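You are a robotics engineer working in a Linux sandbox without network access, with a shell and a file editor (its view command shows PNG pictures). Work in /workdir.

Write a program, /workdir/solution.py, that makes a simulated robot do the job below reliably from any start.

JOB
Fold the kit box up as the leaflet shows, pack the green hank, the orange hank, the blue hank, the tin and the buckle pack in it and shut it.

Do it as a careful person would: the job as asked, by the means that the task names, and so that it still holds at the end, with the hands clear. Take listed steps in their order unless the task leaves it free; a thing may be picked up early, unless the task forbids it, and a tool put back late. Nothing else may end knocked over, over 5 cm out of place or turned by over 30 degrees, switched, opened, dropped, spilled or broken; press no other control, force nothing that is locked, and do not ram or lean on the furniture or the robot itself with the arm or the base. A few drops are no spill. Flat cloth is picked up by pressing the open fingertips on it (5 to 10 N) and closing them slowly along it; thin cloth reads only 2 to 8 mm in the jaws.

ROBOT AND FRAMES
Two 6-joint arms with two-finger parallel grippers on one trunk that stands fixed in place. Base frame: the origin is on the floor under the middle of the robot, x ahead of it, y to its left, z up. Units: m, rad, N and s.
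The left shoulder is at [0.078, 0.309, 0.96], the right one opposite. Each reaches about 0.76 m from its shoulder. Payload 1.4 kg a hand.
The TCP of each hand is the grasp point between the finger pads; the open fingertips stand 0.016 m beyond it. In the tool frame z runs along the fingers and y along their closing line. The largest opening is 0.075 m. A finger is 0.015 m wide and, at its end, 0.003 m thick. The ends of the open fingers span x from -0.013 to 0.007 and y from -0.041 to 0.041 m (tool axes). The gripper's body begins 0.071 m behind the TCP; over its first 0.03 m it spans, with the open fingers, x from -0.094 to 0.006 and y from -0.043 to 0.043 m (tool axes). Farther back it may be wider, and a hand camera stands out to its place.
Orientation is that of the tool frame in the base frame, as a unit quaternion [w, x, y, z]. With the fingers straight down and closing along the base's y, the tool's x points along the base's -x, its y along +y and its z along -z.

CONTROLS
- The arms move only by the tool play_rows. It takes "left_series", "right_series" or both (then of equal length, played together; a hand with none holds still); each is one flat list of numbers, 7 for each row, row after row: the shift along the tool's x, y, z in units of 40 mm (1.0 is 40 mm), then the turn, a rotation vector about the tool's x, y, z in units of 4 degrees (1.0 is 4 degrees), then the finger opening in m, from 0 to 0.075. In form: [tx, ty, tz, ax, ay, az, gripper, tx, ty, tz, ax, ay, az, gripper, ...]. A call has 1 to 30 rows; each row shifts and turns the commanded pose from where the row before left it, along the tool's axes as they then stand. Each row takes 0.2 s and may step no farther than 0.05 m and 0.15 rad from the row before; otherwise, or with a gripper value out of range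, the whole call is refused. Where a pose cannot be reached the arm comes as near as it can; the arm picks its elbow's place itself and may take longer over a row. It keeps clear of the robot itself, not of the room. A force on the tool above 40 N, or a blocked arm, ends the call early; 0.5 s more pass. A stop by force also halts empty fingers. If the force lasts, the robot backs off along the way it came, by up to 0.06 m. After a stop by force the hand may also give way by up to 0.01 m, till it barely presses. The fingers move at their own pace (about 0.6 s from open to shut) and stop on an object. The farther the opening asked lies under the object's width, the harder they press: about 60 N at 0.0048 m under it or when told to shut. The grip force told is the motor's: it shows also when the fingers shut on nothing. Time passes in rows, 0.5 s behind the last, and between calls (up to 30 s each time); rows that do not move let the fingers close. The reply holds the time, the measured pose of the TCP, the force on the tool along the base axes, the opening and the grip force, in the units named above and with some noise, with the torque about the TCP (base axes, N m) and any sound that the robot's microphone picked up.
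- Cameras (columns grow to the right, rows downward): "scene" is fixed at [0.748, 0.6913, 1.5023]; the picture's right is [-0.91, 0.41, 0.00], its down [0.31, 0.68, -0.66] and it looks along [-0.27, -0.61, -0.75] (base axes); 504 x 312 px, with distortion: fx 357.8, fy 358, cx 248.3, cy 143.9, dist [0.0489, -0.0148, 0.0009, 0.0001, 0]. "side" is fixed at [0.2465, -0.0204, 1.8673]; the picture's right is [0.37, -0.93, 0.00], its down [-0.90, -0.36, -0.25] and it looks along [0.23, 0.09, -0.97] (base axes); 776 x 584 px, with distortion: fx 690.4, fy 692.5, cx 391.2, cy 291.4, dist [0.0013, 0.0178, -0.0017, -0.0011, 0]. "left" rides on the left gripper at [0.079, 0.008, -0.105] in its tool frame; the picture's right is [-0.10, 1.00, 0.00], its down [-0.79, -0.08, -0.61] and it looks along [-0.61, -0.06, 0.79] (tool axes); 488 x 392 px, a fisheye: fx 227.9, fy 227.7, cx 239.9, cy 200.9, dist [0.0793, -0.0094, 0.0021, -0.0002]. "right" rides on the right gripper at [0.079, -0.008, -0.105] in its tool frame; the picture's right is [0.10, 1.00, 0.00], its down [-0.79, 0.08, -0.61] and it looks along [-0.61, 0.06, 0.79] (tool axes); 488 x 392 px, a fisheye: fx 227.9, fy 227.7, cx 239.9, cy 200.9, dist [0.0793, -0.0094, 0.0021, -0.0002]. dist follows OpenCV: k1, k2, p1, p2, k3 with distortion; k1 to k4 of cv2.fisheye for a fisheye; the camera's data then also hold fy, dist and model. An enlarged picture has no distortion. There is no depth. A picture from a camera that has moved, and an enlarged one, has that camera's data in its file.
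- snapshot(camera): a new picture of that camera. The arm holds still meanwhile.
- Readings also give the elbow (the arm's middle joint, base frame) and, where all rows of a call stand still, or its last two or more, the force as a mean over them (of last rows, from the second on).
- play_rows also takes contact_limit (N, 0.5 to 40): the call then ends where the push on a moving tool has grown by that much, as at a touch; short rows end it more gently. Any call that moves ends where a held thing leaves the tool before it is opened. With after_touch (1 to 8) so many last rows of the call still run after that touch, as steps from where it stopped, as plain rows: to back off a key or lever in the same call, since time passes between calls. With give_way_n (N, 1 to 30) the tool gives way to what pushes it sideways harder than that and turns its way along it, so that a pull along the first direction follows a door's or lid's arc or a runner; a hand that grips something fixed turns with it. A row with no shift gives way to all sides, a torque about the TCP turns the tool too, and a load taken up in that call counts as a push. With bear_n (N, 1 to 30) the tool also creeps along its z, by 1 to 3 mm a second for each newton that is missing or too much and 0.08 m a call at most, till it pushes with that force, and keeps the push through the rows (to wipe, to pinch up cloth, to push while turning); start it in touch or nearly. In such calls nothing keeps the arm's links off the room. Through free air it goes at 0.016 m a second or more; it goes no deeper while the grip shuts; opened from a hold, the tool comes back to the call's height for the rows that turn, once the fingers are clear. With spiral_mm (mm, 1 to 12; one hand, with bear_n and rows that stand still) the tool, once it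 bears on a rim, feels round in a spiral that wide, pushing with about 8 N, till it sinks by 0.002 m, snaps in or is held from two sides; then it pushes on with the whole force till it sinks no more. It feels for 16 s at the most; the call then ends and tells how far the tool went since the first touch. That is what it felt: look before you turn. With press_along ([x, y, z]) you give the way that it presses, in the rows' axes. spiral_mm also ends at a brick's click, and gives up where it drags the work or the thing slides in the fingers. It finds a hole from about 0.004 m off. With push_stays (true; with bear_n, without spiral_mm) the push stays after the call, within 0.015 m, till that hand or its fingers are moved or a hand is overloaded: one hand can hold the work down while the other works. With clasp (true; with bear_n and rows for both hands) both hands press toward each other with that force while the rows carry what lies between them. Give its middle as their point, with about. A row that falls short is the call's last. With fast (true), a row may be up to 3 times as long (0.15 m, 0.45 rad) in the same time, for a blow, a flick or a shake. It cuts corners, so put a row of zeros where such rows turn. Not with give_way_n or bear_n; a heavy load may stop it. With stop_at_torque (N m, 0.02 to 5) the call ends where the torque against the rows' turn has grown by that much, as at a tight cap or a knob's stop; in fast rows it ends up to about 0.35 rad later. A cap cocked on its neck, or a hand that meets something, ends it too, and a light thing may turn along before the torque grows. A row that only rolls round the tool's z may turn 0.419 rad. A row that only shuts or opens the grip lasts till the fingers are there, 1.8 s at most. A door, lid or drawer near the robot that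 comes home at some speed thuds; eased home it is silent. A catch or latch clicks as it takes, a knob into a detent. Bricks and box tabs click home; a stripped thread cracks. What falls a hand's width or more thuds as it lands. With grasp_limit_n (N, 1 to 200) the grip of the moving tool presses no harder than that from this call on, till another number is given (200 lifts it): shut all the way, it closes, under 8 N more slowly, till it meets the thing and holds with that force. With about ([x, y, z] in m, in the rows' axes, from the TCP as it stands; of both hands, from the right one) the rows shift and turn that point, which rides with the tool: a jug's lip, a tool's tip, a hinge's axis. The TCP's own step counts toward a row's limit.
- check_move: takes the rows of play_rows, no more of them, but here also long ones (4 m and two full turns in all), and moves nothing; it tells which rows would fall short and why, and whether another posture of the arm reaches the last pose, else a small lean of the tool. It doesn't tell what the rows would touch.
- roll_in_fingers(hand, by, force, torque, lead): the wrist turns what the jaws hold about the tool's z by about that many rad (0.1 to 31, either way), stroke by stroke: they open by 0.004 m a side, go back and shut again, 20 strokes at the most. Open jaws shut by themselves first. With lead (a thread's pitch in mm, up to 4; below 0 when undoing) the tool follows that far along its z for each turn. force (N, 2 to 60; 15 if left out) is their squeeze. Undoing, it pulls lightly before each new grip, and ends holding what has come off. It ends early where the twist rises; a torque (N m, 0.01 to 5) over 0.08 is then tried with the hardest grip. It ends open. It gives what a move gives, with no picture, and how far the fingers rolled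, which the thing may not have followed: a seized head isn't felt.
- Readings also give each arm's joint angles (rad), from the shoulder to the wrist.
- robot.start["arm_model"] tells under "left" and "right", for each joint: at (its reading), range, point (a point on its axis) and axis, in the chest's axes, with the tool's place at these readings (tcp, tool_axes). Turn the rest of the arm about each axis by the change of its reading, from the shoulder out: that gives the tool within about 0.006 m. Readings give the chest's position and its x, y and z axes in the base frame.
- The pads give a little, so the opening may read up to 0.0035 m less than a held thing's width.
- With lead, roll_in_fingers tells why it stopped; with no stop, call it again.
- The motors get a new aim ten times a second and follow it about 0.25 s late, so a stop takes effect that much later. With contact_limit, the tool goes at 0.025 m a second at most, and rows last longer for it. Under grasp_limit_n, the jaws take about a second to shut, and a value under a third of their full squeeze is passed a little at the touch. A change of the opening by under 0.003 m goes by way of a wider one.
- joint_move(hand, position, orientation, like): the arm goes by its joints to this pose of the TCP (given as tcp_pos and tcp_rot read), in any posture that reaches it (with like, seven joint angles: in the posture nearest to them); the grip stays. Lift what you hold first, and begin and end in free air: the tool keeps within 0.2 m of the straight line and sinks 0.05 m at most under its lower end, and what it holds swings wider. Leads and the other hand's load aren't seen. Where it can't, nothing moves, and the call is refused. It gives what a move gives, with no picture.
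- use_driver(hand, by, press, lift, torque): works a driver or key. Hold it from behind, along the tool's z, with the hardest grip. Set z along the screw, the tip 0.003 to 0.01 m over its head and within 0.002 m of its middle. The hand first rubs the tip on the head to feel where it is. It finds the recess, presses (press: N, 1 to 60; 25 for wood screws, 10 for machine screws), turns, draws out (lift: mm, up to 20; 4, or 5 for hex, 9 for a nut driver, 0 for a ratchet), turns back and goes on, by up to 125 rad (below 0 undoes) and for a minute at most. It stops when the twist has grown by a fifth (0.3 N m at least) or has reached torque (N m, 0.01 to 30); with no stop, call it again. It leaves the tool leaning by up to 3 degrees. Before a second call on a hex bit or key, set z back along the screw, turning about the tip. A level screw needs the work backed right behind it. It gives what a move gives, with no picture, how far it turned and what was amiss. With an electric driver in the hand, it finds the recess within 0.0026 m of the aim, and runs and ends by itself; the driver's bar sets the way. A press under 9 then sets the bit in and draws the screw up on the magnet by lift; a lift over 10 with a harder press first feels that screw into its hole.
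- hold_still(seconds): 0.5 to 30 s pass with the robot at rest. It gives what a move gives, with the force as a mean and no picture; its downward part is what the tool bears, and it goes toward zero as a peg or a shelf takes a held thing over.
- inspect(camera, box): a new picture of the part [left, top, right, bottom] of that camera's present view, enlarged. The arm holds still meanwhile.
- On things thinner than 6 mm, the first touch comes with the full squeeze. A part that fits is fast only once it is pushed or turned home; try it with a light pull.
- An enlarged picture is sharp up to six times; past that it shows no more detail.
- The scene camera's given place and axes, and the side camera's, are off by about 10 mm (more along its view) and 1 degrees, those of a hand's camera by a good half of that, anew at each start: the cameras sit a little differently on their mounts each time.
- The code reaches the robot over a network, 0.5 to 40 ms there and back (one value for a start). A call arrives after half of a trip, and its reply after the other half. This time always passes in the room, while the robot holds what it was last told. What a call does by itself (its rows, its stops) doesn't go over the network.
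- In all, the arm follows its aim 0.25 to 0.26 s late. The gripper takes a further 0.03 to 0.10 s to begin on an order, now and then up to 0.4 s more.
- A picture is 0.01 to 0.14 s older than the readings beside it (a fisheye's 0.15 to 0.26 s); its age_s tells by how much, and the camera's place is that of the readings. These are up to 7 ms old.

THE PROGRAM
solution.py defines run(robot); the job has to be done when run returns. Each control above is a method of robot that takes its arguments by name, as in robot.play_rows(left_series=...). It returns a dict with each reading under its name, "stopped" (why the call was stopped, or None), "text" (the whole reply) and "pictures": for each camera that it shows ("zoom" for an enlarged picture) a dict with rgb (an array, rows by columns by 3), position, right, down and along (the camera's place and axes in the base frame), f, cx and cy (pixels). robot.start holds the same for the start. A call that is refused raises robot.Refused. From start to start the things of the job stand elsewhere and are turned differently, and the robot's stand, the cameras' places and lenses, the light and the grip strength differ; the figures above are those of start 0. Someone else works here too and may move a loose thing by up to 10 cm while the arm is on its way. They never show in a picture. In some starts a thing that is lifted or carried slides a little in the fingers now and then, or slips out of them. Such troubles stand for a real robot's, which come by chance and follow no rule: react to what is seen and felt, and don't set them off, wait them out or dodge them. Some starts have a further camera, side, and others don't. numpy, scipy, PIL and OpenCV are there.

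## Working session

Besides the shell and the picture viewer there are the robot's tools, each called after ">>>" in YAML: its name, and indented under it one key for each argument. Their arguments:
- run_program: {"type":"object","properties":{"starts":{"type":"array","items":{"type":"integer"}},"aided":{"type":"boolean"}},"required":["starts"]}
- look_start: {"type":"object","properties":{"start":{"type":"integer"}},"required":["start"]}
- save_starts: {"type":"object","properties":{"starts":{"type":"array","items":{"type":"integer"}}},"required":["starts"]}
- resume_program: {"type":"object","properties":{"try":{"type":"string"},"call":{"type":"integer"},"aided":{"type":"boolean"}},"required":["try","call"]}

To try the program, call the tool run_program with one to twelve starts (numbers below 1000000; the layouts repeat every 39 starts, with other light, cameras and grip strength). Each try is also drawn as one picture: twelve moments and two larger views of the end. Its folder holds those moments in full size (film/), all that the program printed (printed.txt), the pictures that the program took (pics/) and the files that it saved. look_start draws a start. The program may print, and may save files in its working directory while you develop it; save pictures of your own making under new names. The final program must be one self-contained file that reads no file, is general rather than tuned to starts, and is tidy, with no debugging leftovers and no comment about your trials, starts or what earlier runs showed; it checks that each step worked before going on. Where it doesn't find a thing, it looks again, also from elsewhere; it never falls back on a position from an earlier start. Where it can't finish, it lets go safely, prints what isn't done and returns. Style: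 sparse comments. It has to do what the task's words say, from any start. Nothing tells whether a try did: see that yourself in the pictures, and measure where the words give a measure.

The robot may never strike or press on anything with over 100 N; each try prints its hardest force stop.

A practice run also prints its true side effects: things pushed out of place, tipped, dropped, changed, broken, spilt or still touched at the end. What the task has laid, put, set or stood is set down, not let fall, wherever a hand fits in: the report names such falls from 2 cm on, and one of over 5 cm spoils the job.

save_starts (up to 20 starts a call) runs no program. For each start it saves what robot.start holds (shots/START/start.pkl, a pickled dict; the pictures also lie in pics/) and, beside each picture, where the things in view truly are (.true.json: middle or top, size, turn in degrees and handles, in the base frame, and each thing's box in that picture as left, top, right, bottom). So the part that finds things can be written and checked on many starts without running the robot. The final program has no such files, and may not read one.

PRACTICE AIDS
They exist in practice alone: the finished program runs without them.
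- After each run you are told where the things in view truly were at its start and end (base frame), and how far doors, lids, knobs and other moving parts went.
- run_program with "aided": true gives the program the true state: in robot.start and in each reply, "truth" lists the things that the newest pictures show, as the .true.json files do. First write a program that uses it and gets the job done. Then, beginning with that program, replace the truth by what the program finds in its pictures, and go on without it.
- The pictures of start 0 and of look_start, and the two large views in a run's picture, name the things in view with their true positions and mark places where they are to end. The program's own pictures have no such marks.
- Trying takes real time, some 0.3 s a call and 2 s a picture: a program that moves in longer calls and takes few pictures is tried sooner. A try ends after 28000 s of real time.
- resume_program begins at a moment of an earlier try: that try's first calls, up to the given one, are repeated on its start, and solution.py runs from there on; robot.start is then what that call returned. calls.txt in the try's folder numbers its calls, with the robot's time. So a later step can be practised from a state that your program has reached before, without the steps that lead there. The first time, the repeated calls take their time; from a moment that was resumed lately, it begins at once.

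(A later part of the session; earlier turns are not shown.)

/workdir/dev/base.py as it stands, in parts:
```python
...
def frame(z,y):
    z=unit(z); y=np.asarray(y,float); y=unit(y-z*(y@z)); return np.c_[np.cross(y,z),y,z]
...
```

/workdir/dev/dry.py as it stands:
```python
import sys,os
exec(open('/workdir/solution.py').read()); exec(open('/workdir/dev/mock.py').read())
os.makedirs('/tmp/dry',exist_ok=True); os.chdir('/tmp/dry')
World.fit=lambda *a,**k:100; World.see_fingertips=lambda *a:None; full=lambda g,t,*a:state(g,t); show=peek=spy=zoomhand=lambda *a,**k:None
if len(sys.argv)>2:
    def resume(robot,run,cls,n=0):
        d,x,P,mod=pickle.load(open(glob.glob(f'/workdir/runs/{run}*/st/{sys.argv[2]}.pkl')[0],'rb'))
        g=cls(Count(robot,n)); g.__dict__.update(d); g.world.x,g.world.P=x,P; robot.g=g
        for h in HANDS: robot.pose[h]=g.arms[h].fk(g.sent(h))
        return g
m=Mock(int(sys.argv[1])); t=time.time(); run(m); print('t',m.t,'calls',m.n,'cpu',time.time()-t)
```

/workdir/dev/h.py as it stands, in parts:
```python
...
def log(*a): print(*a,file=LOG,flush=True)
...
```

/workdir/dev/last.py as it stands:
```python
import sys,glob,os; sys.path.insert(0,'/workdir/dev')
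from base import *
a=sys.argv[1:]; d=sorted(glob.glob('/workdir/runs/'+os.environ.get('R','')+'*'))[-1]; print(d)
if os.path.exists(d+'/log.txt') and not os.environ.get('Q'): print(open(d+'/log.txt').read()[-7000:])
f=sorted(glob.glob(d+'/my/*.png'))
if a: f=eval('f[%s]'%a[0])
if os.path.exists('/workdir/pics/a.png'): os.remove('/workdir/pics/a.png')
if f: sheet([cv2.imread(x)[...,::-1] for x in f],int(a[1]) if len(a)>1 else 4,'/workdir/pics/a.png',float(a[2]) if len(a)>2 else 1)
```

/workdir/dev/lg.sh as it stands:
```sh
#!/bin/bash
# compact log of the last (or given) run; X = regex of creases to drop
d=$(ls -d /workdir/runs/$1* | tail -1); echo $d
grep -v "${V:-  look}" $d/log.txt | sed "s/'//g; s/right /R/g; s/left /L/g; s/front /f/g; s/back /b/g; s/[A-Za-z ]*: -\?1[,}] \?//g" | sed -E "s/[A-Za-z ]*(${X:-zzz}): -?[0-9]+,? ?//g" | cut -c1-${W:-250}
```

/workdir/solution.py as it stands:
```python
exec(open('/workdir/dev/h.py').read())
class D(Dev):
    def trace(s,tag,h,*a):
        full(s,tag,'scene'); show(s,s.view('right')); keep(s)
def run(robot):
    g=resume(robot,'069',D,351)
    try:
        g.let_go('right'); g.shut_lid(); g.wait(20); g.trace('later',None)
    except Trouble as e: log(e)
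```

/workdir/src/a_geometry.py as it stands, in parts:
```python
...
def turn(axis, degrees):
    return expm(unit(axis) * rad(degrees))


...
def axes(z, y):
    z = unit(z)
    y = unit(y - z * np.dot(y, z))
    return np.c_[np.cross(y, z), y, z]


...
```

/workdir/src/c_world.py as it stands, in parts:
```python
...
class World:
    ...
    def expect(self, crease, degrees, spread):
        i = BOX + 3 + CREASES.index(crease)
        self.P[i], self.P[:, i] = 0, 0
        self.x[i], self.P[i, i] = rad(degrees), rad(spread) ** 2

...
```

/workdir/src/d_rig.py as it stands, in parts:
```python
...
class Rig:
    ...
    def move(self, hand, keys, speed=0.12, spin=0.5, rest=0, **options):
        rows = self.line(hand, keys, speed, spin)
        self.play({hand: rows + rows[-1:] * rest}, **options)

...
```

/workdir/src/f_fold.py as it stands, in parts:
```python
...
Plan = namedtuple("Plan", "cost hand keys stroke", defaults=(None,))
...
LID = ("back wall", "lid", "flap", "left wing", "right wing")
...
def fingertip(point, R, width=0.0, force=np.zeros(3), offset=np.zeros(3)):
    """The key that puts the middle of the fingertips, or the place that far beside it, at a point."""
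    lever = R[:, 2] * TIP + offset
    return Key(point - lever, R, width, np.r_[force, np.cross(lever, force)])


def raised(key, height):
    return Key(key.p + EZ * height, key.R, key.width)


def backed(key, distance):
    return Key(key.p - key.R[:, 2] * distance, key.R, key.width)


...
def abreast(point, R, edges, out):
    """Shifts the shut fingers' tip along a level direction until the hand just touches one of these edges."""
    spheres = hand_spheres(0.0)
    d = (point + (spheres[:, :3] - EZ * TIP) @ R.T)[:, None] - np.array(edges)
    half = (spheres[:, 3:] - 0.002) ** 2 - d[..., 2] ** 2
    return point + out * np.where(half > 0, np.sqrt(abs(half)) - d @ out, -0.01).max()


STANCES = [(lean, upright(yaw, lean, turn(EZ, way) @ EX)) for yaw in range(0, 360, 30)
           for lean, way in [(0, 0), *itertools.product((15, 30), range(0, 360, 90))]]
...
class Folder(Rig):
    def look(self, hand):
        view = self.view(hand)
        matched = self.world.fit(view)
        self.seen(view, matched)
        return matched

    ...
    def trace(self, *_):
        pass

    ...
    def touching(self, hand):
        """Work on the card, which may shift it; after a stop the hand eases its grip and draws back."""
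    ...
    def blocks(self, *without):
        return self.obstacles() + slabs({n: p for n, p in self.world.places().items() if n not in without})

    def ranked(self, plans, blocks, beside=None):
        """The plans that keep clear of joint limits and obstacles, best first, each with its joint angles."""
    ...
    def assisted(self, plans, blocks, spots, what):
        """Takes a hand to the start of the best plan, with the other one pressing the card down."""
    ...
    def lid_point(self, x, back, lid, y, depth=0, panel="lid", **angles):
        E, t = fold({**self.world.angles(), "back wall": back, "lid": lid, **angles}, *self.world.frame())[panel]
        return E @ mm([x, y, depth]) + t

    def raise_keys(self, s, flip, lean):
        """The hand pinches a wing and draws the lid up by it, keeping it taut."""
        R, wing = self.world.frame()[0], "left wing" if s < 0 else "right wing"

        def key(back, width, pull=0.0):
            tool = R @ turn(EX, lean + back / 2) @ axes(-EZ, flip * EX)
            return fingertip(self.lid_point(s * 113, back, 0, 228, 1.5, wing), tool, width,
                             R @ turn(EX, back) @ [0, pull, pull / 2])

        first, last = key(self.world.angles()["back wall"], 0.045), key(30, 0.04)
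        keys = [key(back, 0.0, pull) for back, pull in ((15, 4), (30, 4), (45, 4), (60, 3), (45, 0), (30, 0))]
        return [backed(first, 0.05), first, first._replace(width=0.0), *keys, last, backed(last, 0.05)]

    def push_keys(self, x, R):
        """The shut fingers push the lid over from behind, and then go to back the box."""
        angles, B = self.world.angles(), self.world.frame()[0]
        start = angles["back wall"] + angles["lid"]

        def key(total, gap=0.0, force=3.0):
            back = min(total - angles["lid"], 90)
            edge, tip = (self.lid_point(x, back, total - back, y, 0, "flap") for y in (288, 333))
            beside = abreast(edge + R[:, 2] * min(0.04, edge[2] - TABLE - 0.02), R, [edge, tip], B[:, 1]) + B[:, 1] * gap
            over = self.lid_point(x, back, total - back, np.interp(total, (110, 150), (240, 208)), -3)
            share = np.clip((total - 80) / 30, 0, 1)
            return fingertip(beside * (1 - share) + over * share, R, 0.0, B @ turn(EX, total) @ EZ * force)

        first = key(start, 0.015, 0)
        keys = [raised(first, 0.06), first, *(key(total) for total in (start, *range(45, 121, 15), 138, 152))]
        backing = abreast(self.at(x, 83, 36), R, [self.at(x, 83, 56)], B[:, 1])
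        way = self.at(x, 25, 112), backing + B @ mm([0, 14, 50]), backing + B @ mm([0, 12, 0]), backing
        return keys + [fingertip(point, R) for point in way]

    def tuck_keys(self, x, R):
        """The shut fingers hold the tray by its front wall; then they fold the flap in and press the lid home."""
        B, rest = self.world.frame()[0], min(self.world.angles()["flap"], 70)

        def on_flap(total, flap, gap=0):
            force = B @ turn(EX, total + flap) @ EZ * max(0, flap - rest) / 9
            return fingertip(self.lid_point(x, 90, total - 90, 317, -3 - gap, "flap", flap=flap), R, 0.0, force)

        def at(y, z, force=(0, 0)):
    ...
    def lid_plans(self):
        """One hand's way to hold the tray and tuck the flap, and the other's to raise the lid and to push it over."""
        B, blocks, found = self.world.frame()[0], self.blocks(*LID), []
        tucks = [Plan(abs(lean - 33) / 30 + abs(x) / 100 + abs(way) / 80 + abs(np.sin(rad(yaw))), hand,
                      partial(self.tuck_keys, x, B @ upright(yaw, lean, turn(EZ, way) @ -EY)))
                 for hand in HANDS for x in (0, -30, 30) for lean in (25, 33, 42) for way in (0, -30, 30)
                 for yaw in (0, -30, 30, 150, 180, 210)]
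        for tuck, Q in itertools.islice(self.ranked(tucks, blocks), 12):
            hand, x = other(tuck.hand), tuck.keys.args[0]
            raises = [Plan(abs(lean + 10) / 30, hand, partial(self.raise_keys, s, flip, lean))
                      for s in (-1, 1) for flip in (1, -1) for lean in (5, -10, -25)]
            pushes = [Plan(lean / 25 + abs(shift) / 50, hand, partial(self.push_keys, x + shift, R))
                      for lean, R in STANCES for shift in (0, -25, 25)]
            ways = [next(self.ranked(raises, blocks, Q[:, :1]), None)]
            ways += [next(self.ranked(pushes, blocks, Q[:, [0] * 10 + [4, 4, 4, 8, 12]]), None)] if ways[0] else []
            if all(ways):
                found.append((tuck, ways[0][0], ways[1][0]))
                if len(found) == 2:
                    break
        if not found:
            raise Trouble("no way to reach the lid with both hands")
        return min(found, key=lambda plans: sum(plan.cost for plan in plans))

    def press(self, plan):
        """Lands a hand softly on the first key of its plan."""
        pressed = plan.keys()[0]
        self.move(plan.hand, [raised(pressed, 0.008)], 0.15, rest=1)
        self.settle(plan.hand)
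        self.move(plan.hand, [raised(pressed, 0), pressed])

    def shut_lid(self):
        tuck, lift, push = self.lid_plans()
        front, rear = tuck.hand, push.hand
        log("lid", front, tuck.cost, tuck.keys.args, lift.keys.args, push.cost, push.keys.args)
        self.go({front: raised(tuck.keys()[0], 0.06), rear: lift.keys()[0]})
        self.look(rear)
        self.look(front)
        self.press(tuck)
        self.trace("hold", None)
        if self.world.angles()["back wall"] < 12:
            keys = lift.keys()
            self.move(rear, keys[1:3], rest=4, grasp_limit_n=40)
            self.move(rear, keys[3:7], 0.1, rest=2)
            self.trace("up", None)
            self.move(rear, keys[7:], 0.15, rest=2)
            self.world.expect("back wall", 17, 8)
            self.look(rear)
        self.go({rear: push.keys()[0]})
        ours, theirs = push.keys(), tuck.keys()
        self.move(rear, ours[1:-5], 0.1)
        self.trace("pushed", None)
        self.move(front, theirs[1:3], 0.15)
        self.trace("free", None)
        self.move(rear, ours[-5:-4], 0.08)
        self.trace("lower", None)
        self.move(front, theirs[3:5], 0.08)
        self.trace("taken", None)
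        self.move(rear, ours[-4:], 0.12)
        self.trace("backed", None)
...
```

```bash
cd /workdir; python3 - <<'EOF'
s=open('src/f_fold.py').read()
a=s.index('    def raise_keys('); b=s.index('        backing = abreast(')
s=s[:a]+'''    def push_keys(self, x, R):
        """The shut fingers take the lid up by its flap, push it over from behind, and then go to back the box."""
        angles, B = self.world.angles(), self.world.frame()[0]
        start = angles["back wall"] + angles["lid"]

        def key(total, bend=25, gap=0.0, force=2.0):
            back = min(total - max(angles["lid"], total / 6), 90)
            edge, tip = (self.lid_point(x, back, total - back, y, 0, "flap", flap=angles["flap"] + bend) for y in (288, 333))
            low = edge + R[:, 2] * np.interp(total, (0, 15, 45), (-0.008, 0, 0.04))
            beside = abreast(low, R, [edge, tip], B[:, 1]) + B[:, 1] * gap
            over = self.lid_point(x, back, total - back, np.interp(total, (110, 150), (240, 208)), -3)
            share = np.clip((total - 80) / 30, 0, 1)
            push = B @ turn(EX, max(total, 60)) @ EZ * force
            return fingertip(beside * (1 - share) + over * share, R, 0.0, push)

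        first = key(start, 0, 0.012, 0)
        keys = [raised(first, 0.06), first, *(key(total) for total in (*np.linspace(start, 120, 9), 138, 152))]
'''+s[b:]
a=s.index('            raises = [Plan(abs(lean + 10)'); b=s.index('                if len(found) == 2:')
s=s[:a]+'''            pushes = [Plan(abs(R[:, 2] @ B[:, 1] + 0.45) * 3 + abs(R[:, 2] @ B[:, 0]) + abs(R[:, 1] @ B[:, 0]) + abs(shift) / 50,
                           hand, partial(self.push_keys, x + shift, R)) for _, R in STANCES for shift in (0, -25, 25)]
            for push, _ in itertools.islice(self.ranked(pushes, blocks, Q[:, [0] * 12 + [4, 4, 4, 8, 12]]), 1):
                found.append((tuck, push))
'''+s[b:]
s=s.replace('''                if len(found) == 2:
                    break
''','''            if len(found) == 2:
                break
''')
s=s.replace("to raise the lid and to push it over","to push the lid over")
a=s.index('    def shut_lid(self):'); b=s.index('        ours, theirs = push.keys()')
s=s[:a]+'''    def shut_lid(self):
        tuck, push = self.lid_plans()
        front, rear = tuck.hand, push.hand
        log("lid", front, tuck.cost, tuck.keys.args[0], push.cost, push.keys.args)
        self.go({front: raised(tuck.keys()[0], 0.06), rear: push.keys()[0]})
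        self.look(rear)
        self.look(front)
        self.press(tuck)
        self.trace("hold", None)
'''+s[b:]
s=s.replace('''        self.move(rear, ours[1:-5], 0.1)
''','''        self.move(rear, ours[1:3], 0.1)
        self.trace("touch", None)
        self.move(rear, ours[3:5], 0.1)
        self.trace("rising", None)
        self.move(rear, ours[5:-5], 0.1)
''')
open('src/f_fold.py','w').write(s)
EOF
python3 dev/dry.py 10 676.9 | grep -v '^keep\|look'| cut -c1-150 | head -12
```

```text
lid right 0.0 0 0.24969468145256338 (0, array([[-1.   , -0.   , -0.   ],
       [ 0.   ,  0.866, -0.5  ],
       [ 0.   , -0.5  , -0.866]]))
7 hold L tip 0 326 80 | miss 0 0 0 | F 0 0 0 | w 0.0 g 0 R tip 0 -78 57 | miss 0 -0 -0 | F 0 0 0 | w 0.0 g 0 
8 touch L tip 0 298 20 | miss 0 -0 0 | F 0 0 0 | w 0.0 g 0 R tip 0 -78 57 | miss 0 -0 -0 | F 0 0 0 | w 0.0 g 0 
10 rising L tip -1 257 89 | miss -0 -0 0 | F 0 0 0 | w 0.0 g 0 R tip 0 -78 57 | miss 0 -0 -0 | F 0 0 0 | w 0.0 g 0 
14 pushed L tip -0 23 113 | miss 0 -0 -0 | F 0 0 0 | w 0.0 g 0 R tip 0 -78 57 | miss 0 -0 -0 | F 0 0 0 | w 0.0 g 0 
15 free L tip -0 23 113 | miss 0 -0 -0 | F 0 0 0 | w 0.0 g 0 R tip -0 -135 110 | miss 0 0 -0 | F 0 0 0 | w 0.0 g 0 
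16 lower L tip -0 19 93 | miss -0 0 -0 | F 0 0 0 | w 0.0 g 0 R tip -0 -135 110 | miss 0 0 -0 | F 0 0 0 | w 0.0 g 0 
18 taken L tip -0 19 93 | miss -0 0 -0 | F 0 0 0 | w 0.0 g 0 R tip 0 -83 114 | miss 0 0 0 | F 0 0 0 | w 0.0 g 0 
20 backed L tip -0 82 36 | miss -0 0 0 | F 0 0 0 | w 0.0 g 0 R tip 0 -83 114 | miss 0 0 0 | F 0 0 0 | w 0.0 g 0 
21 tuck L tip -0 82 36 | miss -0 0 0 | F 0 0 0 | w 0.0 g 0 R tip 0 -76 96 | miss 0 -0 -0 | F 0 0 0 | w 0.0 g 0 
```

>>> resume_program:
  try: "069_start10"
  call: 351
  aided: true

```text
start 10: the program ran to its end; ended at 735 s after 56 calls; force stops 0; side effects: none; picture: runs/071_start10/film.png
truly, at the start (base frame, m): kit box middle [0.41, -0.068, 0.741], turned 4.0 degrees; green hank middle [0.61, -0.254, 0.75], turned 169.0 degrees; kit box inside top [0.41, -0.066, 0.743], turned 4.0 degrees; orange hank middle [0.394, -0.451, 0.75], turned 175.0 degrees; blue hank middle [0.473, 0.386, 0.75], turned 14.0 degrees; tin middle [0.353, -0.39, 0.749], turned 160.0 degrees; buckle pack middle [0.289, 0.377, 0.749], turned -29.0 degrees; cord end fuser plug middle [0.28, 0.553, 0.83], turned 180.0 degrees; kit box left front ear middle [0.29, -0.185, 0.741], turned to -0.0 degrees (shut 90.0, open 0.0); kit box inner wall middle [0.422, -0.235, 0.741], turned to -0.0 degrees (shut 90.0, open 0.0); kit box wall top middle [0.42, -0.206, 0.741], turned to -0.0 degrees (shut 90.0, open 0.0); top right parts cabinet drawer middle [0.495, 0.665, 0.904], slid to 0.0 (shut 0.0, open 0.125); kit box front wall middle [0.418, -0.176, 0.741], turned to -0.0 degrees (shut 90.0, open 0.0); middle right parts cabinet drawer middle [0.495, 0.665, 0.84], slid to 0.0 (shut 0.0, open 0.125); kit box left side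 middle [0.282, -0.078, 0.741], turned to 0.0 degrees (shut 90.0, open 0.0); cord end fuser cord middle [0.279, 0.641, 0.76]
truly, at the end (base frame, m): kit box middle [0.421, -0.06, 0.741], turned 3.0 degrees; green hank middle [0.61, -0.254, 0.75], turned 169.0 degrees; kit box inside top [0.421, -0.058, 0.743], turned 3.0 degrees; orange hank middle [0.394, -0.451, 0.75], turned 175.0 degrees; blue hank middle [0.473, 0.386, 0.75], turned 14.0 degrees; tin middle [0.353, -0.39, 0.749], turned 160.0 degrees; buckle pack middle [0.289, 0.377, 0.749], turned -29.0 degrees; kit box wall top middle [0.426, -0.138, 0.795], turned to 87.1 degrees (shut 90.0, open 0.0); kit box back wall middle [0.415, 0.048, 0.746], turned to 9.8 degrees (shut 90.0, open 0.0); kit box left back ear middle [0.344, 0.01, 0.768], turned to 98.0 degrees (shut 90.0, open 0.0); kit box right back ear middle [0.489, 0.018, 0.767], turned to 98.2 degrees (shut 90.0, open 0.0); kit box inner wall middle [0.425, -0.135, 0.769], turned to 92.1 degrees (shut 90.0, open 0.0); kit box front wall middle [0.426, -0.142, 0.768], turned to 89.5 degrees (shut 90.0, open 0.0); kit box lid middle [0.409, 0.149, 0.762], turned to -1.1 degrees (shut 90.0, open 0.0); kit box left front ear middle [0.353, -0.142, 0.768], turned to 89.6 degrees (shut 90.0, open 0.0); kit box right lid wing middle [0.504, 0.155, 0.783], turned to 95.7 degrees (shut 90.0, open 0.0)
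truly, parts that move: kit box left front ear turns from 90 (shut) to 0 (open) degrees: -0 at the start, -0 to 90.9 on the way, 89.6 at the end; kit box inner wall turns from 90 (shut) to 0 (open) degrees: -0 at the start, -0 to 92.1 on the way, 92.1 at the end; kit box wall top turns from 90 (shut) to 0 (open) degrees: -0 at the start, -0 to 87.3 on the way, 87.1 at the end; top right parts cabinet drawer slides from 0 (shut) to 125 (open) mm: 0 at the start, 0 to 0 on the way, 0 at the end; kit box front wall turns from 90 (shut) to 0 (open) degrees: -0 at the start, -0 to 90.5 on the way, 89.5 at the end; middle right parts cabinet drawer slides from 0 (shut) to 125 (open) mm: 0 at the start, 0 to 0 on the way, 0 at the end; kit box left side turns from 90 (shut) to 0 (open) degrees: 0 at the start, 0 to 89.1 on the way, 89.1 at the end; kit box right front ear turns from 90 (shut) to 0 (open) degrees: 89.6 at the start, 89.6 to 89.6 on the way, 89.6 at the end
```

```bash
cd /workdir; X='ear|side|wall top|inner wall|fwall|wing' W=300 V='^keep' dev/lg.sh; Q=1 python3 dev/last.py '3::2' 5 0.8
```

```text
/workdir/runs/071_start10
from /workdir/runs/069_start10/st/676.9.pkl 676.9
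lid R0.0 0 0.24969468145256338 (0, array([[-1.   , -0.   , -0.   ],
       [ 0.   ,  0.866, -0.5  ],
       [ 0.   , -0.5  , -0.866]]))
  look 1 L1.00 {bwall: 6, lid: -3, flap: 43,} [408.904 -52.09    4.486]
  look 2 R0.92 {bwall: 6, lid: -3, flap: 43,} [408.747 -52.212   4.463]
686 hold L tip -2 327 78 | miss 3 -1 1 | F 0 -0 1 | w 0.1 g 41 R tip -3 -75 53 | miss 3 -3 4 | F 0 -5 18 | w 0.0 g 24 {lid flap: 43,lid: -3,} [(0.421, -0.06, 3.0, 0)]
688 touch L tip 0 295 21 | miss -0 4 -2 | F 5 3 -1 | w 0.1 g 40 R tip -3 -75 53 | miss 3 -3 4 | F 1 -4 18 | w 0.0 g 24 {lid flap: 77,lid: -3,} [(0.421, -0.06, 3.0, 0)]
689 rising L tip 1 260 94 | miss -1 -2 -5 | F 1 5 0 | w 0.1 g 40 R tip -3 -75 53 | miss 3 -3 4 | F 0 -4 18 | w 0.0 g 24 {lid flap: 118,lid: 3,} [(0.421, -0.06, 3.0, 0)]
693 pushed L tip -5 21 108 | miss 5 1 5 | F -3 2 1 | w 0.1 g 41 R tip -3 -75 53 | miss 3 -3 4 | F -1 -5 17 | w 0.0 g 24 {bwall: 10,} [(0.421, -0.06, 3.0, 0)]
695 free L tip -5 21 108 | miss 5 1 5 | F -1 3 2 | w 0.1 g 41 R tip -3 -135 111 | miss 3 0 -1 | F -2 2 -3 | w 0.0 g 25 {bwall: 10,} [(0.421, -0.06, 3.0, 0)]
696 lower L tip -6 20 86 | miss 6 -1 7 | F -2 3 3 | w 0.1 g 41 R tip -3 -136 111 | miss 3 1 -1 | F -0 0 -2 | w 0.0 g 24 {bwall: 10,} [(0.421, -0.06, 3.0, 0)]
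698 taken L tip -6 20 85 | miss 6 -2 8 | F -0 1 1 | w 0.1 g 41 R tip -5 -81 112 | miss 5 -2 3 | F 1 -1 3 | w 0.0 g 24 {bwall: 10,} [(0.421, -0.06, 3.0, 0)]
700 backed L tip -3 83 32 | miss 3 -1 4 | F -5 3 -0 | w 0.1 g 40 R tip -5 -82 111 | miss 5 -1 3 | F -1 -1 3 | w 0.0 g 24 {bwall: 10,} [(0.421, -0.06, 3.0, 0)]
701 tuck L tip 0 66 39 | miss -0 16 -3 | F -2 3 1 | w 0.1 g 41 R tip -6 -65 94 | miss 6 -11 2 | F 2 -0 2 | w 0.0 g 24 {bwall: 10,} [(0.421, -0.06, 3.0, 0)]
702 tuck L tip 3 58 43 | miss -3 24 -7 | F 0 1 0 | w 0.1 g 41 R tip -7 -52 90 | miss 7 -19 -3 | F 4 -1 1 | w 0.0 g 24 {bwall: 10,} [(0.421, -0.06, 3.0, 0)]
703 tuck L tip 3 52 47 | miss -3 30 -11 | F -3 2 0 | w 0.1 g 41 R tip -8 -40 90 | miss 8 -26 -10 | F -1 -1 1 | w 0.0 g 24 {bwall: 10,} [(0.421, -0.06, 3.0, 0)]
704 tuck L tip 3 52 47 | miss -3 30 -11 | F -3 2 -0 | w 0.1 g 40 R tip -6 -41 78 | miss 6 -27 -14 | F 1 0 2 | w 0.0 g 24 {bwall: 10,} [(0.421, -0.06, 3.0, 0)]
706 tucked L tip 0 77 35 | miss -0 5 1 | F -0 -0 1 | w 0.1 g 41 R tip -2 -51 100 | miss 2 3 -0 | F 1 -1 2 | w 0.0 g 24 {bwall: 10,} [(0.421, -0.06, 3.0, 0)]
711 pressed L tip 0 77 35 | miss -0 5 1 | F -1 -1 1 | w 0.1 g 41 R tip -8 -58 36 | miss 8 10 21 | F -1 -1 10 | w 0.0 g 24 {bwall: 10,} [(0.421, -0.06, 3.0, 0)]
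714 done L tip -2 98 84 | miss 2 -2 2 | F -3 -0 -3 | w 0.1 g 40 R tip -3 -50 127 | miss 3 2 0 | F 0 -0 -1 | w 0.0 g 24 {bwall: 10,} [(0.421, -0.06, 3.0, 0)]
735 later L tip -1 98 86 | miss 1 -2 0 | F -0 0 -2 | w 0.1 g 41 R tip -2 -49 128 | miss 2 1 -1 | F 1 0 -1 | w 0.0 g 24 {bwall: 10,} [(0.421, -0.06, 3.0, 0)]
/workdir/runs/071_start10
```

```bash
cd /workdir; Q=1 python3 dev/last.py '2:10' 4 1; grep -n "rising\|touch" runs/071*/log.txt | cut -c1-600
```

```text
/workdir/runs/071_start10
9:688 touch L tip 0 295 21 | miss -0 4 -2 | F 5 3 -1 | w 0.1 g 40 R tip -3 -75 53 | miss 3 -3 4 | F 1 -4 18 | w 0.0 g 24 {'lid flap': 77, 'wall top': 87, 'front wall': 90, 'inner wall': 92, 'left front ear': 91, 'lid': -3, 'right lid wing': 96, 'left lid wing': 89, 'left side': 89} [(0.421, -0.06, 3.0, 0)]
11:689 rising L tip 1 260 94 | miss -1 -2 -5 | F 1 5 0 | w 0.1 g 40 R tip -3 -75 53 | miss 3 -3 4 | F 0 -4 18 | w 0.0 g 24 {'wall top': 87, 'lid flap': 118, 'front wall': 90, 'inner wall': 92, 'left front ear': 91, 'lid': 3, 'right lid wing': 96, 'left lid wing': 89, 'left side': 89} [(0.421, -0.06, 3.0, 0)]
```

View /workdir/pics/a.png

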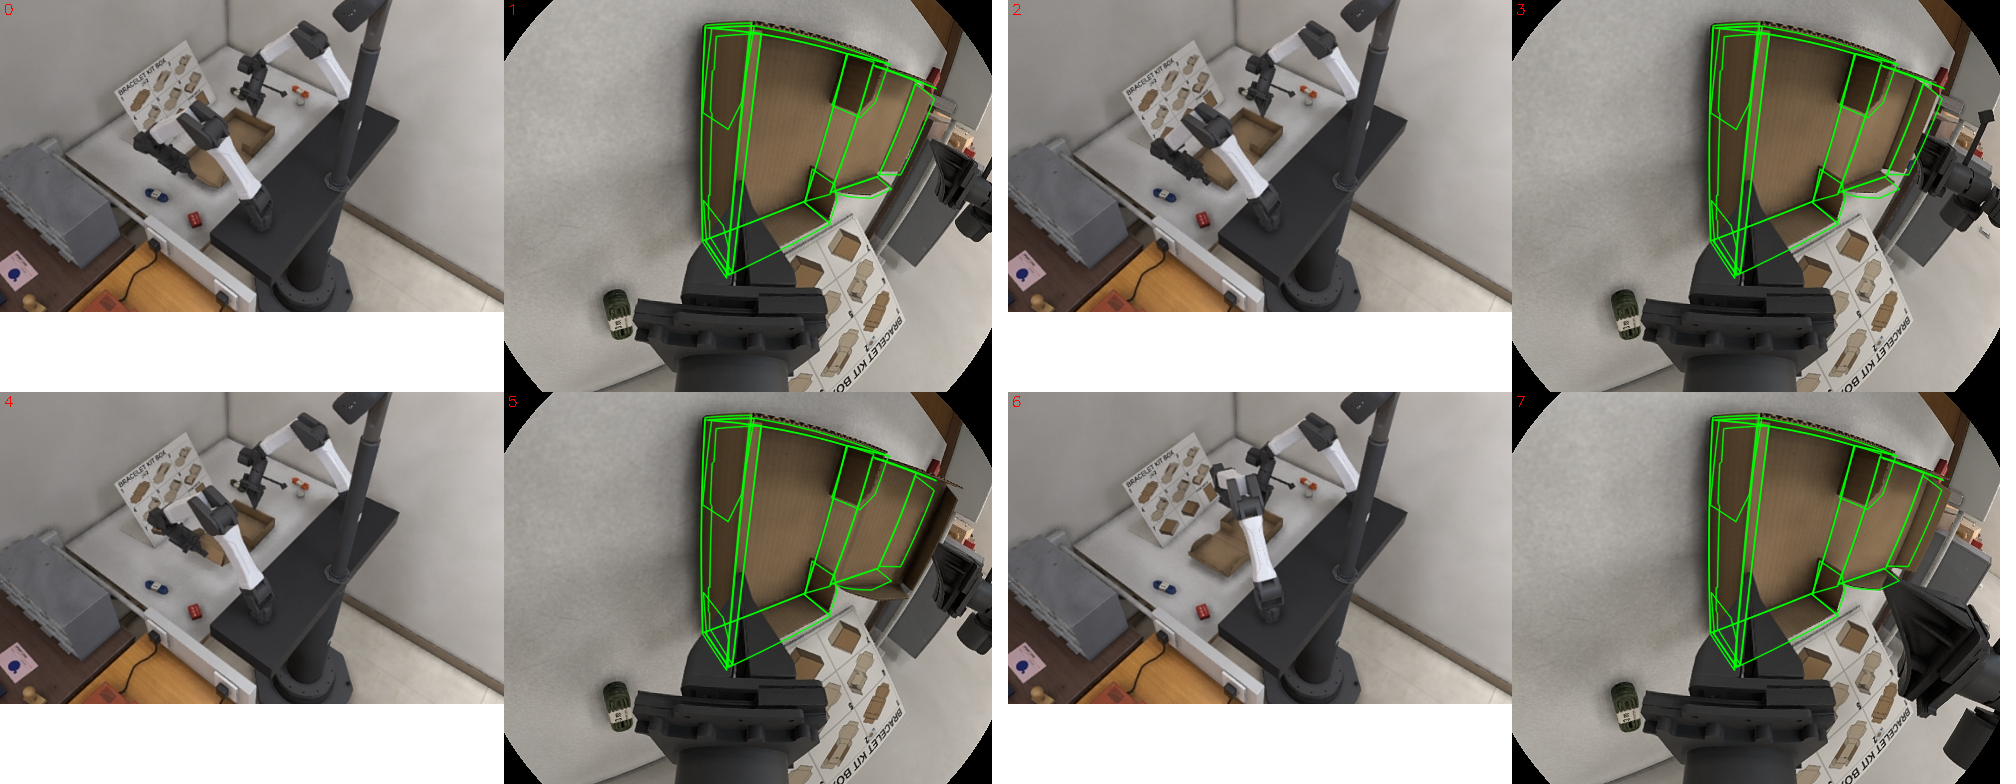

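```bash
cd /workdir; python3 - <<'EOF'
s=open('src/f_fold.py').read()
a=s.index('    def push_keys('); b=s.index('        backing = abreast(')
s=s[:a]+'''    def raise_keys(self, s, flip, lean):
        """The hand pinches a wing and draws the lid up by it, keeping it taut."""
        R, wing = self.world.frame()[0], "left wing" if s < 0 else "right wing"

        def key(back, width, pull=0.0):
            tool = R @ turn(EX, lean + back / 2) @ axes(-EZ, flip * EX)
            return fingertip(self.lid_point(s * 113, back, 0, 228, 1.5, wing), tool, width,
                             R @ turn(EX, back) @ [0, pull, pull / 2])

        first, last = key(self.world.angles()["back wall"], 0.045), key(35, 0.04)
        keys = [key(back, 0.0, pull) for back, pull in ((20, 4), (40, 4), (60, 4), (78, 3), (55, 0), (35, 0))]
        return [backed(first, 0.05), first, first._replace(width=0.0), *keys, last, backed(last, 0.05)]

    def raise_lid(self):
        plans = [Plan(abs(lean + 15) / 30, hand, partial(self.raise_keys, s, flip, lean))
                 for hand in HANDS for s in (-1, 1) for flip in (1, -1) for lean in (0, -15, -30)]
        spots = [(0, -22), (-45, -22), (45, -22), (0, 10)]
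        plan = self.assisted(plans, self.blocks(*LID), spots, "the lid")
        hand, keys = plan.hand, plan.keys()
        log("raise", hand, plan.keys.args)
        with self.touching(hand):
            self.move(hand, keys[1:3], rest=4, grasp_limit_n=40)
            self.move(hand, keys[3:7], 0.12, rest=10)
            self.trace("up", None)
            self.move(hand, keys[7:], 0.15, rest=2)
        self.world.expect("back wall", 25, 10)
        self.world.expect("lid", 0, 5)
        self.look(hand)

    def push_keys(self, x, R):
        """The shut fingers push the lid over from behind, and then go to back the box."""
        angles, B = self.world.angles(), self.world.frame()[0]
        start = angles["back wall"] + angles["lid"]

        def key(total, bend=12, gap=0.0, force=2.5):
            back = min(total - angles["lid"], 90)
            edge, tip = (self.lid_point(x, back, total - back, y, 0, "flap", flap=angles["flap"] + bend) for y in (288, 333))
            beside = abreast(edge + R[:, 2] * min(0.05, edge[2] - TABLE - 0.015), R, [edge, tip], B[:, 1]) + B[:, 1] * gap
            over = self.lid_point(x, back, total - back, np.interp(total, (110, 150), (240, 208)), -3)
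            share = np.clip((total - 80) / 30, 0, 1)
            push = B @ turn(EX, max(total, 60)) @ EZ * force
            return fingertip(beside * (1 - share) + over * share, R, 0.0, push)

        first = key(start, 0, 0.015, 0)
        keys = [raised(first, 0.06), first, *(key(total) for total in (*np.linspace(start, 120, 9), 138, 152))]
'''+s[b:]
open('src/f_fold.py','w').write(s)
EOF
sed -i "s/g.let_go('right'); g.shut_lid()/g.raise_lid(); g.trace('raised',None); g.let_go('right'); g.shut_lid()/" solution.py
python3 dev/dry.py 10 676.9 | grep -v '^keep\|look'| cut -c1-150 | head -14
```

```text
no way to reach the lid with both hands
t 2.3 calls 1 cpu 0.8465771675109863
```

>>> resume_program:
  try: "069_start10"
  call: 351
  aided: true

```text
start 10: the program ran to its end; ended at 679 s after 1 calls; force stops 0; side effects: none; picture: runs/072_start10/film.png
truly, at the start (base frame, m): kit box middle [0.41, -0.068, 0.741], turned 4.0 degrees; green hank middle [0.61, -0.254, 0.75], turned 169.0 degrees; kit box inside top [0.41, -0.066, 0.743], turned 4.0 degrees; orange hank middle [0.394, -0.451, 0.75], turned 175.0 degrees; blue hank middle [0.473, 0.386, 0.75], turned 14.0 degrees; tin middle [0.353, -0.39, 0.749], turned 160.0 degrees; buckle pack middle [0.289, 0.377, 0.749], turned -29.0 degrees; cord end fuser plug middle [0.28, 0.553, 0.83], turned 180.0 degrees; kit box left front ear middle [0.29, -0.185, 0.741], turned to -0.0 degrees (shut 90.0, open 0.0); kit box inner wall middle [0.422, -0.235, 0.741], turned to -0.0 degrees (shut 90.0, open 0.0); kit box wall top middle [0.42, -0.206, 0.741], turned to -0.0 degrees (shut 90.0, open 0.0); top right parts cabinet drawer middle [0.495, 0.665, 0.904], slid to 0.0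 (shut 0.0, open 0.125); kit box front wall middle [0.418, -0.176, 0.741], turned to -0.0 degrees (shut 90.0, open 0.0); middle right parts cabinet drawer middle [0.495, 0.665, 0.84], slid to 0.0 (shut 0.0, open 0.125); kit box left side middle [0.282, -0.078, 0.741], turned to 0.0 degrees (shut 90.0, open 0.0); cord end fuser cord middle [0.279, 0.641, 0.76]
truly, at the end (base frame, m): kit box middle [0.421, -0.06, 0.741], turned 3.0 degrees; green hank middle [0.61, -0.254, 0.75], turned 169.0 degrees; kit box inside top [0.421, -0.058, 0.743], turned 3.0 degrees; orange hank middle [0.394, -0.451, 0.75], turned 175.0 degrees; blue hank middle [0.473, 0.386, 0.75], turned 14.0 degrees; tin middle [0.353, -0.39, 0.749], turned 160.0 degrees; buckle pack middle [0.289, 0.377, 0.749], turned -29.0 degrees; kit box wall top middle [0.426, -0.139, 0.795], turned to 87.3 degrees (shut 90.0, open 0.0); kit box inner wall middle [0.426, -0.135, 0.769], turned to 91.9 degrees (shut 90.0, open 0.0); kit box front wall middle [0.426, -0.142, 0.768], turned to 89.5 degrees (shut 90.0, open 0.0); kit box right front ear middle [0.497, -0.134, 0.767], turned to 89.6 degrees (shut 90.0, open 0.0); kit box left side middle [0.32, -0.066, 0.768], turned to 89.1 degrees (shut 90.0, open 0.0); kit box lid flap middle [0.404, 0.242, 0.773], turned to 43.1 degrees (shut 90.0, open 0.0); kit box right side middle [0.522, -0.054, 0.768], turned to 91.3 degrees (shut 90.0, open 0.0); kit box left back ear middle [0.344, 0.01, 0.768], turned to 98.1 degrees (shut 90.0, open 0.0); kit box right back ear middle [0.489, 0.018, 0.767], turned to 98.2 degrees (shut 90.0, open 0.0)
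truly, parts that move: kit box left front ear turns from 90 (shut) to 0 (open) degrees: -0 at the start, -0 to -0 on the way, -0 at the end; kit box inner wall turns from 90 (shut) to 0 (open) degrees: -0 at the start, -0 to 91.9 on the way, 91.9 at the end; kit box wall top turns from 90 (shut) to 0 (open) degrees: -0 at the start, -0 to 87.3 on the way, 87.3 at the end; top right parts cabinet drawer slides from 0 (shut) to 125 (open) mm: 0 at the start, 0 to 0 on the way, 0 at the end; kit box front wall turns from 90 (shut) to 0 (open) degrees: -0 at the start, -0 to 89.5 on the way, 89.5 at the end; middle right parts cabinet drawer slides from 0 (shut) to 125 (open) mm: 0 at the start, 0 to 0 on the way, 0 at the end; kit box left side turns from 90 (shut) to 0 (open) degrees: 0 at the start, 0 to 89.1 on the way, 89.1 at the end; kit box right front ear turns from 90 (shut) to 0 (open) degrees: 89.6 at the start, 89.6 to 89.6 on the way, 89.6 at the end
```

```bash
cd /workdir; X='ear|side|wall top|inner wall|fwall|wing' W=300 V='^keep' dev/lg.sh
```

```text
/workdir/runs/072_start10
from /workdir/runs/069_start10/st/676.9.pkl 676.9
no way to reach the lid with both hands
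```

```bash
cd /workdir; sed -i 's|turn(EX, lean + back / 2) @ axes(-EZ, flip \* EX)|turn(EX, lean + back / 3) @ axes(-EZ, flip * EX)|; s|((20, 4), (40, 4), (60, 4), (78, 3), (55, 0), (35, 0))|((20, 4), (40, 4), (55, 4), (70, 3), (50, 0), (35, 0))|; s|Plan(abs(lean + 15) / 30, hand, partial(self.raise_keys|Plan(abs(lean + 10) / 30, hand, partial(self.raise_keys|; s|for flip in (1, -1) for lean in (0, -15, -30)\]|for flip in (1, -1) for lean in (5, -10, -25)]|' src/f_fold.py; python3 dev/dry.py 10 676.9 | grep -v '^keep\|look'| cut -c1-150 | head -14
```

```text
raise left (-1, 1, -25)
9 up L tip -97 117 145 | miss 0 0 0 | F 0 0 0 | w 0.0 g 0 R tip -0 -22 3 | miss -0 -0 -0 | F 0 0 0 | w 75.0 g 0 
11 raised L tip -97 204 147 | miss -0 0 0 | F 0 0 0 | w 40.0 g 0 R tip -0 -22 3 | miss -0 -0 -0 | F 0 0 0 | w 75.0 g 0 
lid right 0.0 0 0.24969468145256338 (0, array([[-1.   , -0.   , -0.   ],
       [ 0.   ,  0.866, -0.5  ],
       [ 0.   , -0.5  , -0.866]]))
19 hold L tip -2 292 105 | miss -0 0 0 | F 0 0 0 | w 0.0 g 0 R tip 0 -78 57 | miss 0 -0 -0 | F 0 0 0 | w 0.0 g 0 
20 touch L tip -2 271 45 | miss 0 -0 0 | F 0 0 0 | w 0.0 g 0 R tip 0 -78 57 | miss 0 -0 -0 | F 0 0 0 | w 0.0 g 0 
22 rising L tip -2 208 114 | miss -0 -0 0 | F 0 0 0 | w 0.0 g 0 R tip 0 -78 57 | miss 0 -0 -0 | F 0 0 0 | w 0.0 g 0 
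24 pushed L tip -0 23 113 | miss -0 0 0 | F 0 0 0 | w 0.0 g 0 R tip 0 -78 57 | miss 0 -0 -0 | F 0 0 0 | w 0.0 g 0 
26 free L tip -0 23 113 | miss -0 0 0 | F 0 0 0 | w 0.0 g 0 R tip -0 -135 110 | miss 0 0 -0 | F 0 0 0 | w 0.0 g 0 
27 lower L tip -0 19 93 | miss -0 0 -0 | F 0 0 0 | w 0.0 g 0 R tip -0 -135 110 | miss 0 0 -0 | F 0 0 0 | w 0.0 g 0 
29 taken L tip -0 19 93 | miss -0 0 -0 | F 0 0 0 | w 0.0 g 0 R tip 0 -83 114 | miss 0 0 0 | F 0 0 0 | w 0.0 g 0 
31 backed L tip -0 82 36 | miss -0 0 0 | F 0 0 0 | w 0.0 g 0 R tip 0 -83 114 | miss 0 0 0 | F 0 0 0 | w 0.0 g 0 
```

>>> resume_program:
  try: "069_start10"
  call: 351
  aided: true

```text
start 10: the program ran to its end; ended at 749 s after 66 calls; force stops 0; side effects: none; picture: runs/073_start10/film.png
truly, at the start (base frame, m): kit box middle [0.41, -0.068, 0.741], turned 4.0 degrees; green hank middle [0.61, -0.254, 0.75], turned 169.0 degrees; kit box inside top [0.41, -0.066, 0.743], turned 4.0 degrees; orange hank middle [0.394, -0.451, 0.75], turned 175.0 degrees; blue hank middle [0.473, 0.386, 0.75], turned 14.0 degrees; tin middle [0.353, -0.39, 0.749], turned 160.0 degrees; buckle pack middle [0.289, 0.377, 0.749], turned -29.0 degrees; cord end fuser plug middle [0.28, 0.553, 0.83], turned 180.0 degrees; kit box left front ear middle [0.29, -0.185, 0.741], turned to -0.0 degrees (shut 90.0, open 0.0); kit box inner wall middle [0.422, -0.235, 0.741], turned to -0.0 degrees (shut 90.0, open 0.0); kit box wall top middle [0.42, -0.206, 0.741], turned to -0.0 degrees (shut 90.0, open 0.0); top right parts cabinet drawer middle [0.495, 0.665, 0.904], slid to 0.0 (shut 0.0, open 0.125); kit box front wall middle [0.418, -0.176, 0.741], turned to -0.0 degrees (shut 90.0, open 0.0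); middle right parts cabinet drawer middle [0.495, 0.665, 0.84], slid to 0.0 (shut 0.0, open 0.125); kit box left side middle [0.282, -0.078, 0.741], turned to 0.0 degrees (shut 90.0, open 0.0); cord end fuser cord middle [0.279, 0.641, 0.76]
truly, at the end (base frame, m): kit box middle [0.42, -0.126, 0.741], turned -3.0 degrees; green hank middle [0.61, -0.254, 0.75], turned 169.0 degrees; kit box inside top [0.42, -0.125, 0.743], turned -3.0 degrees; orange hank middle [0.394, -0.451, 0.75], turned 175.0 degrees; blue hank middle [0.473, 0.386, 0.75], turned 14.0 degrees; tin middle [0.353, -0.39, 0.749], turned 160.0 degrees; buckle pack middle [0.289, 0.377, 0.749], turned -29.0 degrees; kit box lid middle [0.426, 0.01, 0.854], turned to 28.7 degrees (shut 90.0, open 0.0); kit box left lid wing middle [0.328, -0.004, 0.863], turned to 89.2 degrees (shut 90.0, open 0.0); kit box back wall middle [0.424, -0.027, 0.761], turned to 46.9 degrees (shut 90.0, open 0.0); kit box lid flap middle [0.426, 0.013, 0.943], turned to 63.9 degrees (shut 90.0, open 0.0); kit box wall top middle [0.416, -0.205, 0.795], turned to 87.0 degrees (shut 90.0, open 0.0); kit box right lid wing middle [0.52, -0.013, 0.863], turned to 95.7 degrees (shut 90.0, open 0.0); kit box left back ear middle [0.35, -0.049, 0.768], turned to 97.8 degrees (shut 90.0, open 0.0); kit box inner wall middle [0.416, -0.201, 0.769], turned to 92.2 degrees (shut 90.0, open 0.0); kit box front wall middle [0.416, -0.208, 0.768], turned to 89.5 degrees (shut 90.0, open 0.0)
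truly, parts that move: kit box left front ear turns from 90 (shut) to 0 (open) degrees: -0 at the start, -0 to 90.9 on the way, 89.6 at the end; kit box inner wall turns from 90 (shut) to 0 (open) degrees: -0 at the start, -0 to 92.2 on the way, 92.2 at the end; kit box wall top turns from 90 (shut) to 0 (open) degrees: -0 at the start, -0 to 87.3 on the way, 87 at the end; top right parts cabinet drawer slides from 0 (shut) to 125 (open) mm: 0 at the start, 0 to 0 on the way, 0 at the end; kit box front wall turns from 90 (shut) to 0 (open) degrees: -0 at the start, -0 to 90.5 on the way, 89.5 at the end; middle right parts cabinet drawer slides from 0 (shut) to 125 (open) mm: 0 at the start, 0 to 0 on the way, 0 at the end; kit box left side turns from 90 (shut) to 0 (open) degrees: 0 at the start, 0 to 89.1 on the way, 89.1 at the end; kit box right front ear turns from 90 (shut) to 0 (open) degrees: 89.6 at the start, 89.6 to 89.6 on the way, 89.6 at the end
```

```bash
cd /workdir; X='ear|side|wall top|inner wall|fwall|wing' W=300 V='^keep' dev/lg.sh
```

```text
/workdir/runs/073_start10
from /workdir/runs/069_start10/st/676.9.pkl 676.9
  look 1 L0.97 {bwall: 6, lid: -3, flap: 43,} [408.758 -52.379   4.332]
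raise L(-1, 1, -25)
688 up L tip -99 144 139 | miss 2 -28 6 | F -2 8 -7 | w 2.2 g 47 R tip -6 -24 4 | miss 6 2 -1 | F -0 -1 23 | w 0.0 g 23 {lid: -13,lid flap: 44} [(0.421, -0.06, 4.0, 3)]
  look 4 L0.98 {bwall: 19, lid: -2, flap: 43,} [409.116 -50.302   5.29 ]
691 raised L tip -97 203 148 | miss 3 0 -1 | F -1 -0 -2 | w 40.1 g 0 R tip -7 -26 1 | miss 6 2 2 | F 1 -0 21 | w 0.0 g 24 {} [(0.42, -0.06, 4.0, 0)]
lid R0.0 0 0.2695479950445092 (0, array([[-1.   , -0.   , -0.   ],
       [ 0.   ,  0.866, -0.5  ],
       [ 0.   , -0.5  , -0.866]]))
  look 7 L0.96 {bwall: 19,flap: 43,} [408.537 -52.22    5.208]
  look 8 R0.77 {bwall: 19,flap: 43,} [408.215 -52.517   5.154]
701 hold L tip -5 304 82 | miss 4 0 0 | F 1 1 1 | w 0.0 g 0 R tip -2 -76 53 | miss 2 -2 4 | F 2 -4 19 | w 0.0 g 24 {lid flap: 44,lid: -2,} [(0.42, -0.06, 4.0, 0)]
702 touch L tip -3 277 29 | miss 1 8 -6 | F 4 2 0 | w 0.0 g 0 R tip -3 -76 53 | miss 3 -2 4 | F 2 -3 18 | w 0.0 g 24 {lid flap: 56, lid: -2,} [(0.42, -0.06, 4.0, 0)]
704 rising L tip -1 213 108 | miss -1 9 -6 | F -1 2 -2 | w 0.0 g 0 R tip -3 -75 53 | miss 3 -3 4 | F 2 -3 19 | w 0.0 g 23 {lid flap: 64, lid: 4,} [(0.42, -0.06, 4.0, 0)]
708 pushed L tip -3 17 116 | miss 3 6 -3 | F -2 4 3 | w 0.0 g 1 R tip -2 -75 53 | miss 3 -3 4 | F 1 -4 19 | w 0.0 g 24 {lid: 46,lid flap: 63,bwall: 91} [(0.42, -0.06, 4.0, 0)]
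710 free L tip -3 17 116 | miss 3 6 -3 | F -0 2 3 | w 0.0 g 0 R tip -1 -134 110 | miss 1 -1 0 | F 3 0 -2 | w 0.0 g 24 {lid: 46, lid flap: 63,bwall: 91,} [(0.42, -0.06, 4.0, 0)]
711 lower L tip -3 13 95 | miss 3 6 -2 | F -0 0 4 | w 0.0 g 0 R tip -1 -134 110 | miss 1 -1 0 | F 0 1 -2 | w 0.0 g 24 {lid: 59, lid flap: 63,bwall: 91,} [(0.42, -0.06, 4.0, 0)]
712 taken L tip -3 13 94 | miss 3 6 -1 | F -0 1 3 | w 0.0 g 0 R tip -3 -82 112 | miss 3 -1 2 | F -0 -1 2 | w 0.0 g 24 {lid: 60, lid flap: 63,bwall: 91,} [(0.42, -0.06, 4.0, 0)]
714 backed L tip -2 83 34 | miss 2 -1 2 | F -3 4 1 | w 0.0 g 0 R tip -4 -82 111 | miss 4 -1 3 | F 1 -1 2 | w 0.0 g 24 {bwall: 91, lid flap: 71,lid: 57,} [(0.421, -0.062, 4.0, 0)]
716 tuck L tip 0 72 37 | miss -0 10 -1 | F -3 4 0 | w 0.0 g 0 R tip -5 -69 94 | miss 5 -7 2 | F -1 -2 2 | w 0.0 g 24 {lid flap: 111, bwall: 91,lid: 57,} [(0.422, -0.072, 3.0, 0)]
717 tuck L tip 2 58 44 | miss -2 24 -8 | F -6 2 1 | w 0.0 g 0 R tip -6 -53 89 | miss 6 -19 -2 | F 0 -1 2 | w 0.0 g 24 {bwall: 52, lid: 29,} [(0.419, -0.119, -2.0, 0)]
718 tuck L tip 3 53 47 | miss -3 29 -11 | F -5 5 0 | w 0.0 g 0 R tip -6 -39 90 | miss 6 -27 -10 | F 4 -1 1 | w 0.0 g 24 {bwall: 52, lid: 29,} [(0.42, -0.125, -2.0, 0)]
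718 tuck L tip 3 52 47 | miss -3 30 -11 | F -3 2 1 | w 0.0 g 0 R tip -5 -40 78 | miss 5 -28 -13 | F 4 0 1 | w 0.0 g 24 {bwall: 51, lid: 29,} [(0.42, -0.126, -3.0, 0)]
720 tucked L tip 2 75 39 | miss -2 7 -3 | F -2 1 1 | w 0.0 g 0 R tip -4 -47 100 | miss 4 -1 -0 | F -2 -1 2 | w 0.0 g 24 {bwall: 47, lid: 29,} [(0.42, -0.126, -3.0, 0)]
725 pressed L tip 2 75 39 | miss -2 7 -3 | F -1 -1 2 | w 0.0 g 0 R tip -19 -73 11 | miss 19 25 46 | F -0 -0 2 | w 0.0 g 24 {bwall: 47,lid: 29,} [(0.42, -0.126, -3.0, 0)]
729 done L tip -0 95 84 | miss 0 1 2 | F 0 -0 -2 | w 0.0 g 0 R tip -2 -51 125 | miss 2 3 2 | F 0 2 -2 | w 0.0 g 24 {lid: 29,bwall: 47, lid flap: 64,} [(0.42, -0.126, -3.0, 0)]
749 later L tip 1 94 86 | miss -1 2 0 | F -1 0 -2 | w 0.0 g 0 R tip -1 -52 126 | miss 1 4 1 | F -0 1 -1 | w 0.0 g 24 {lid: 29,bwall: 47, lid flap: 64,} [(0.42, -0.126, -3.0, 0)]
```

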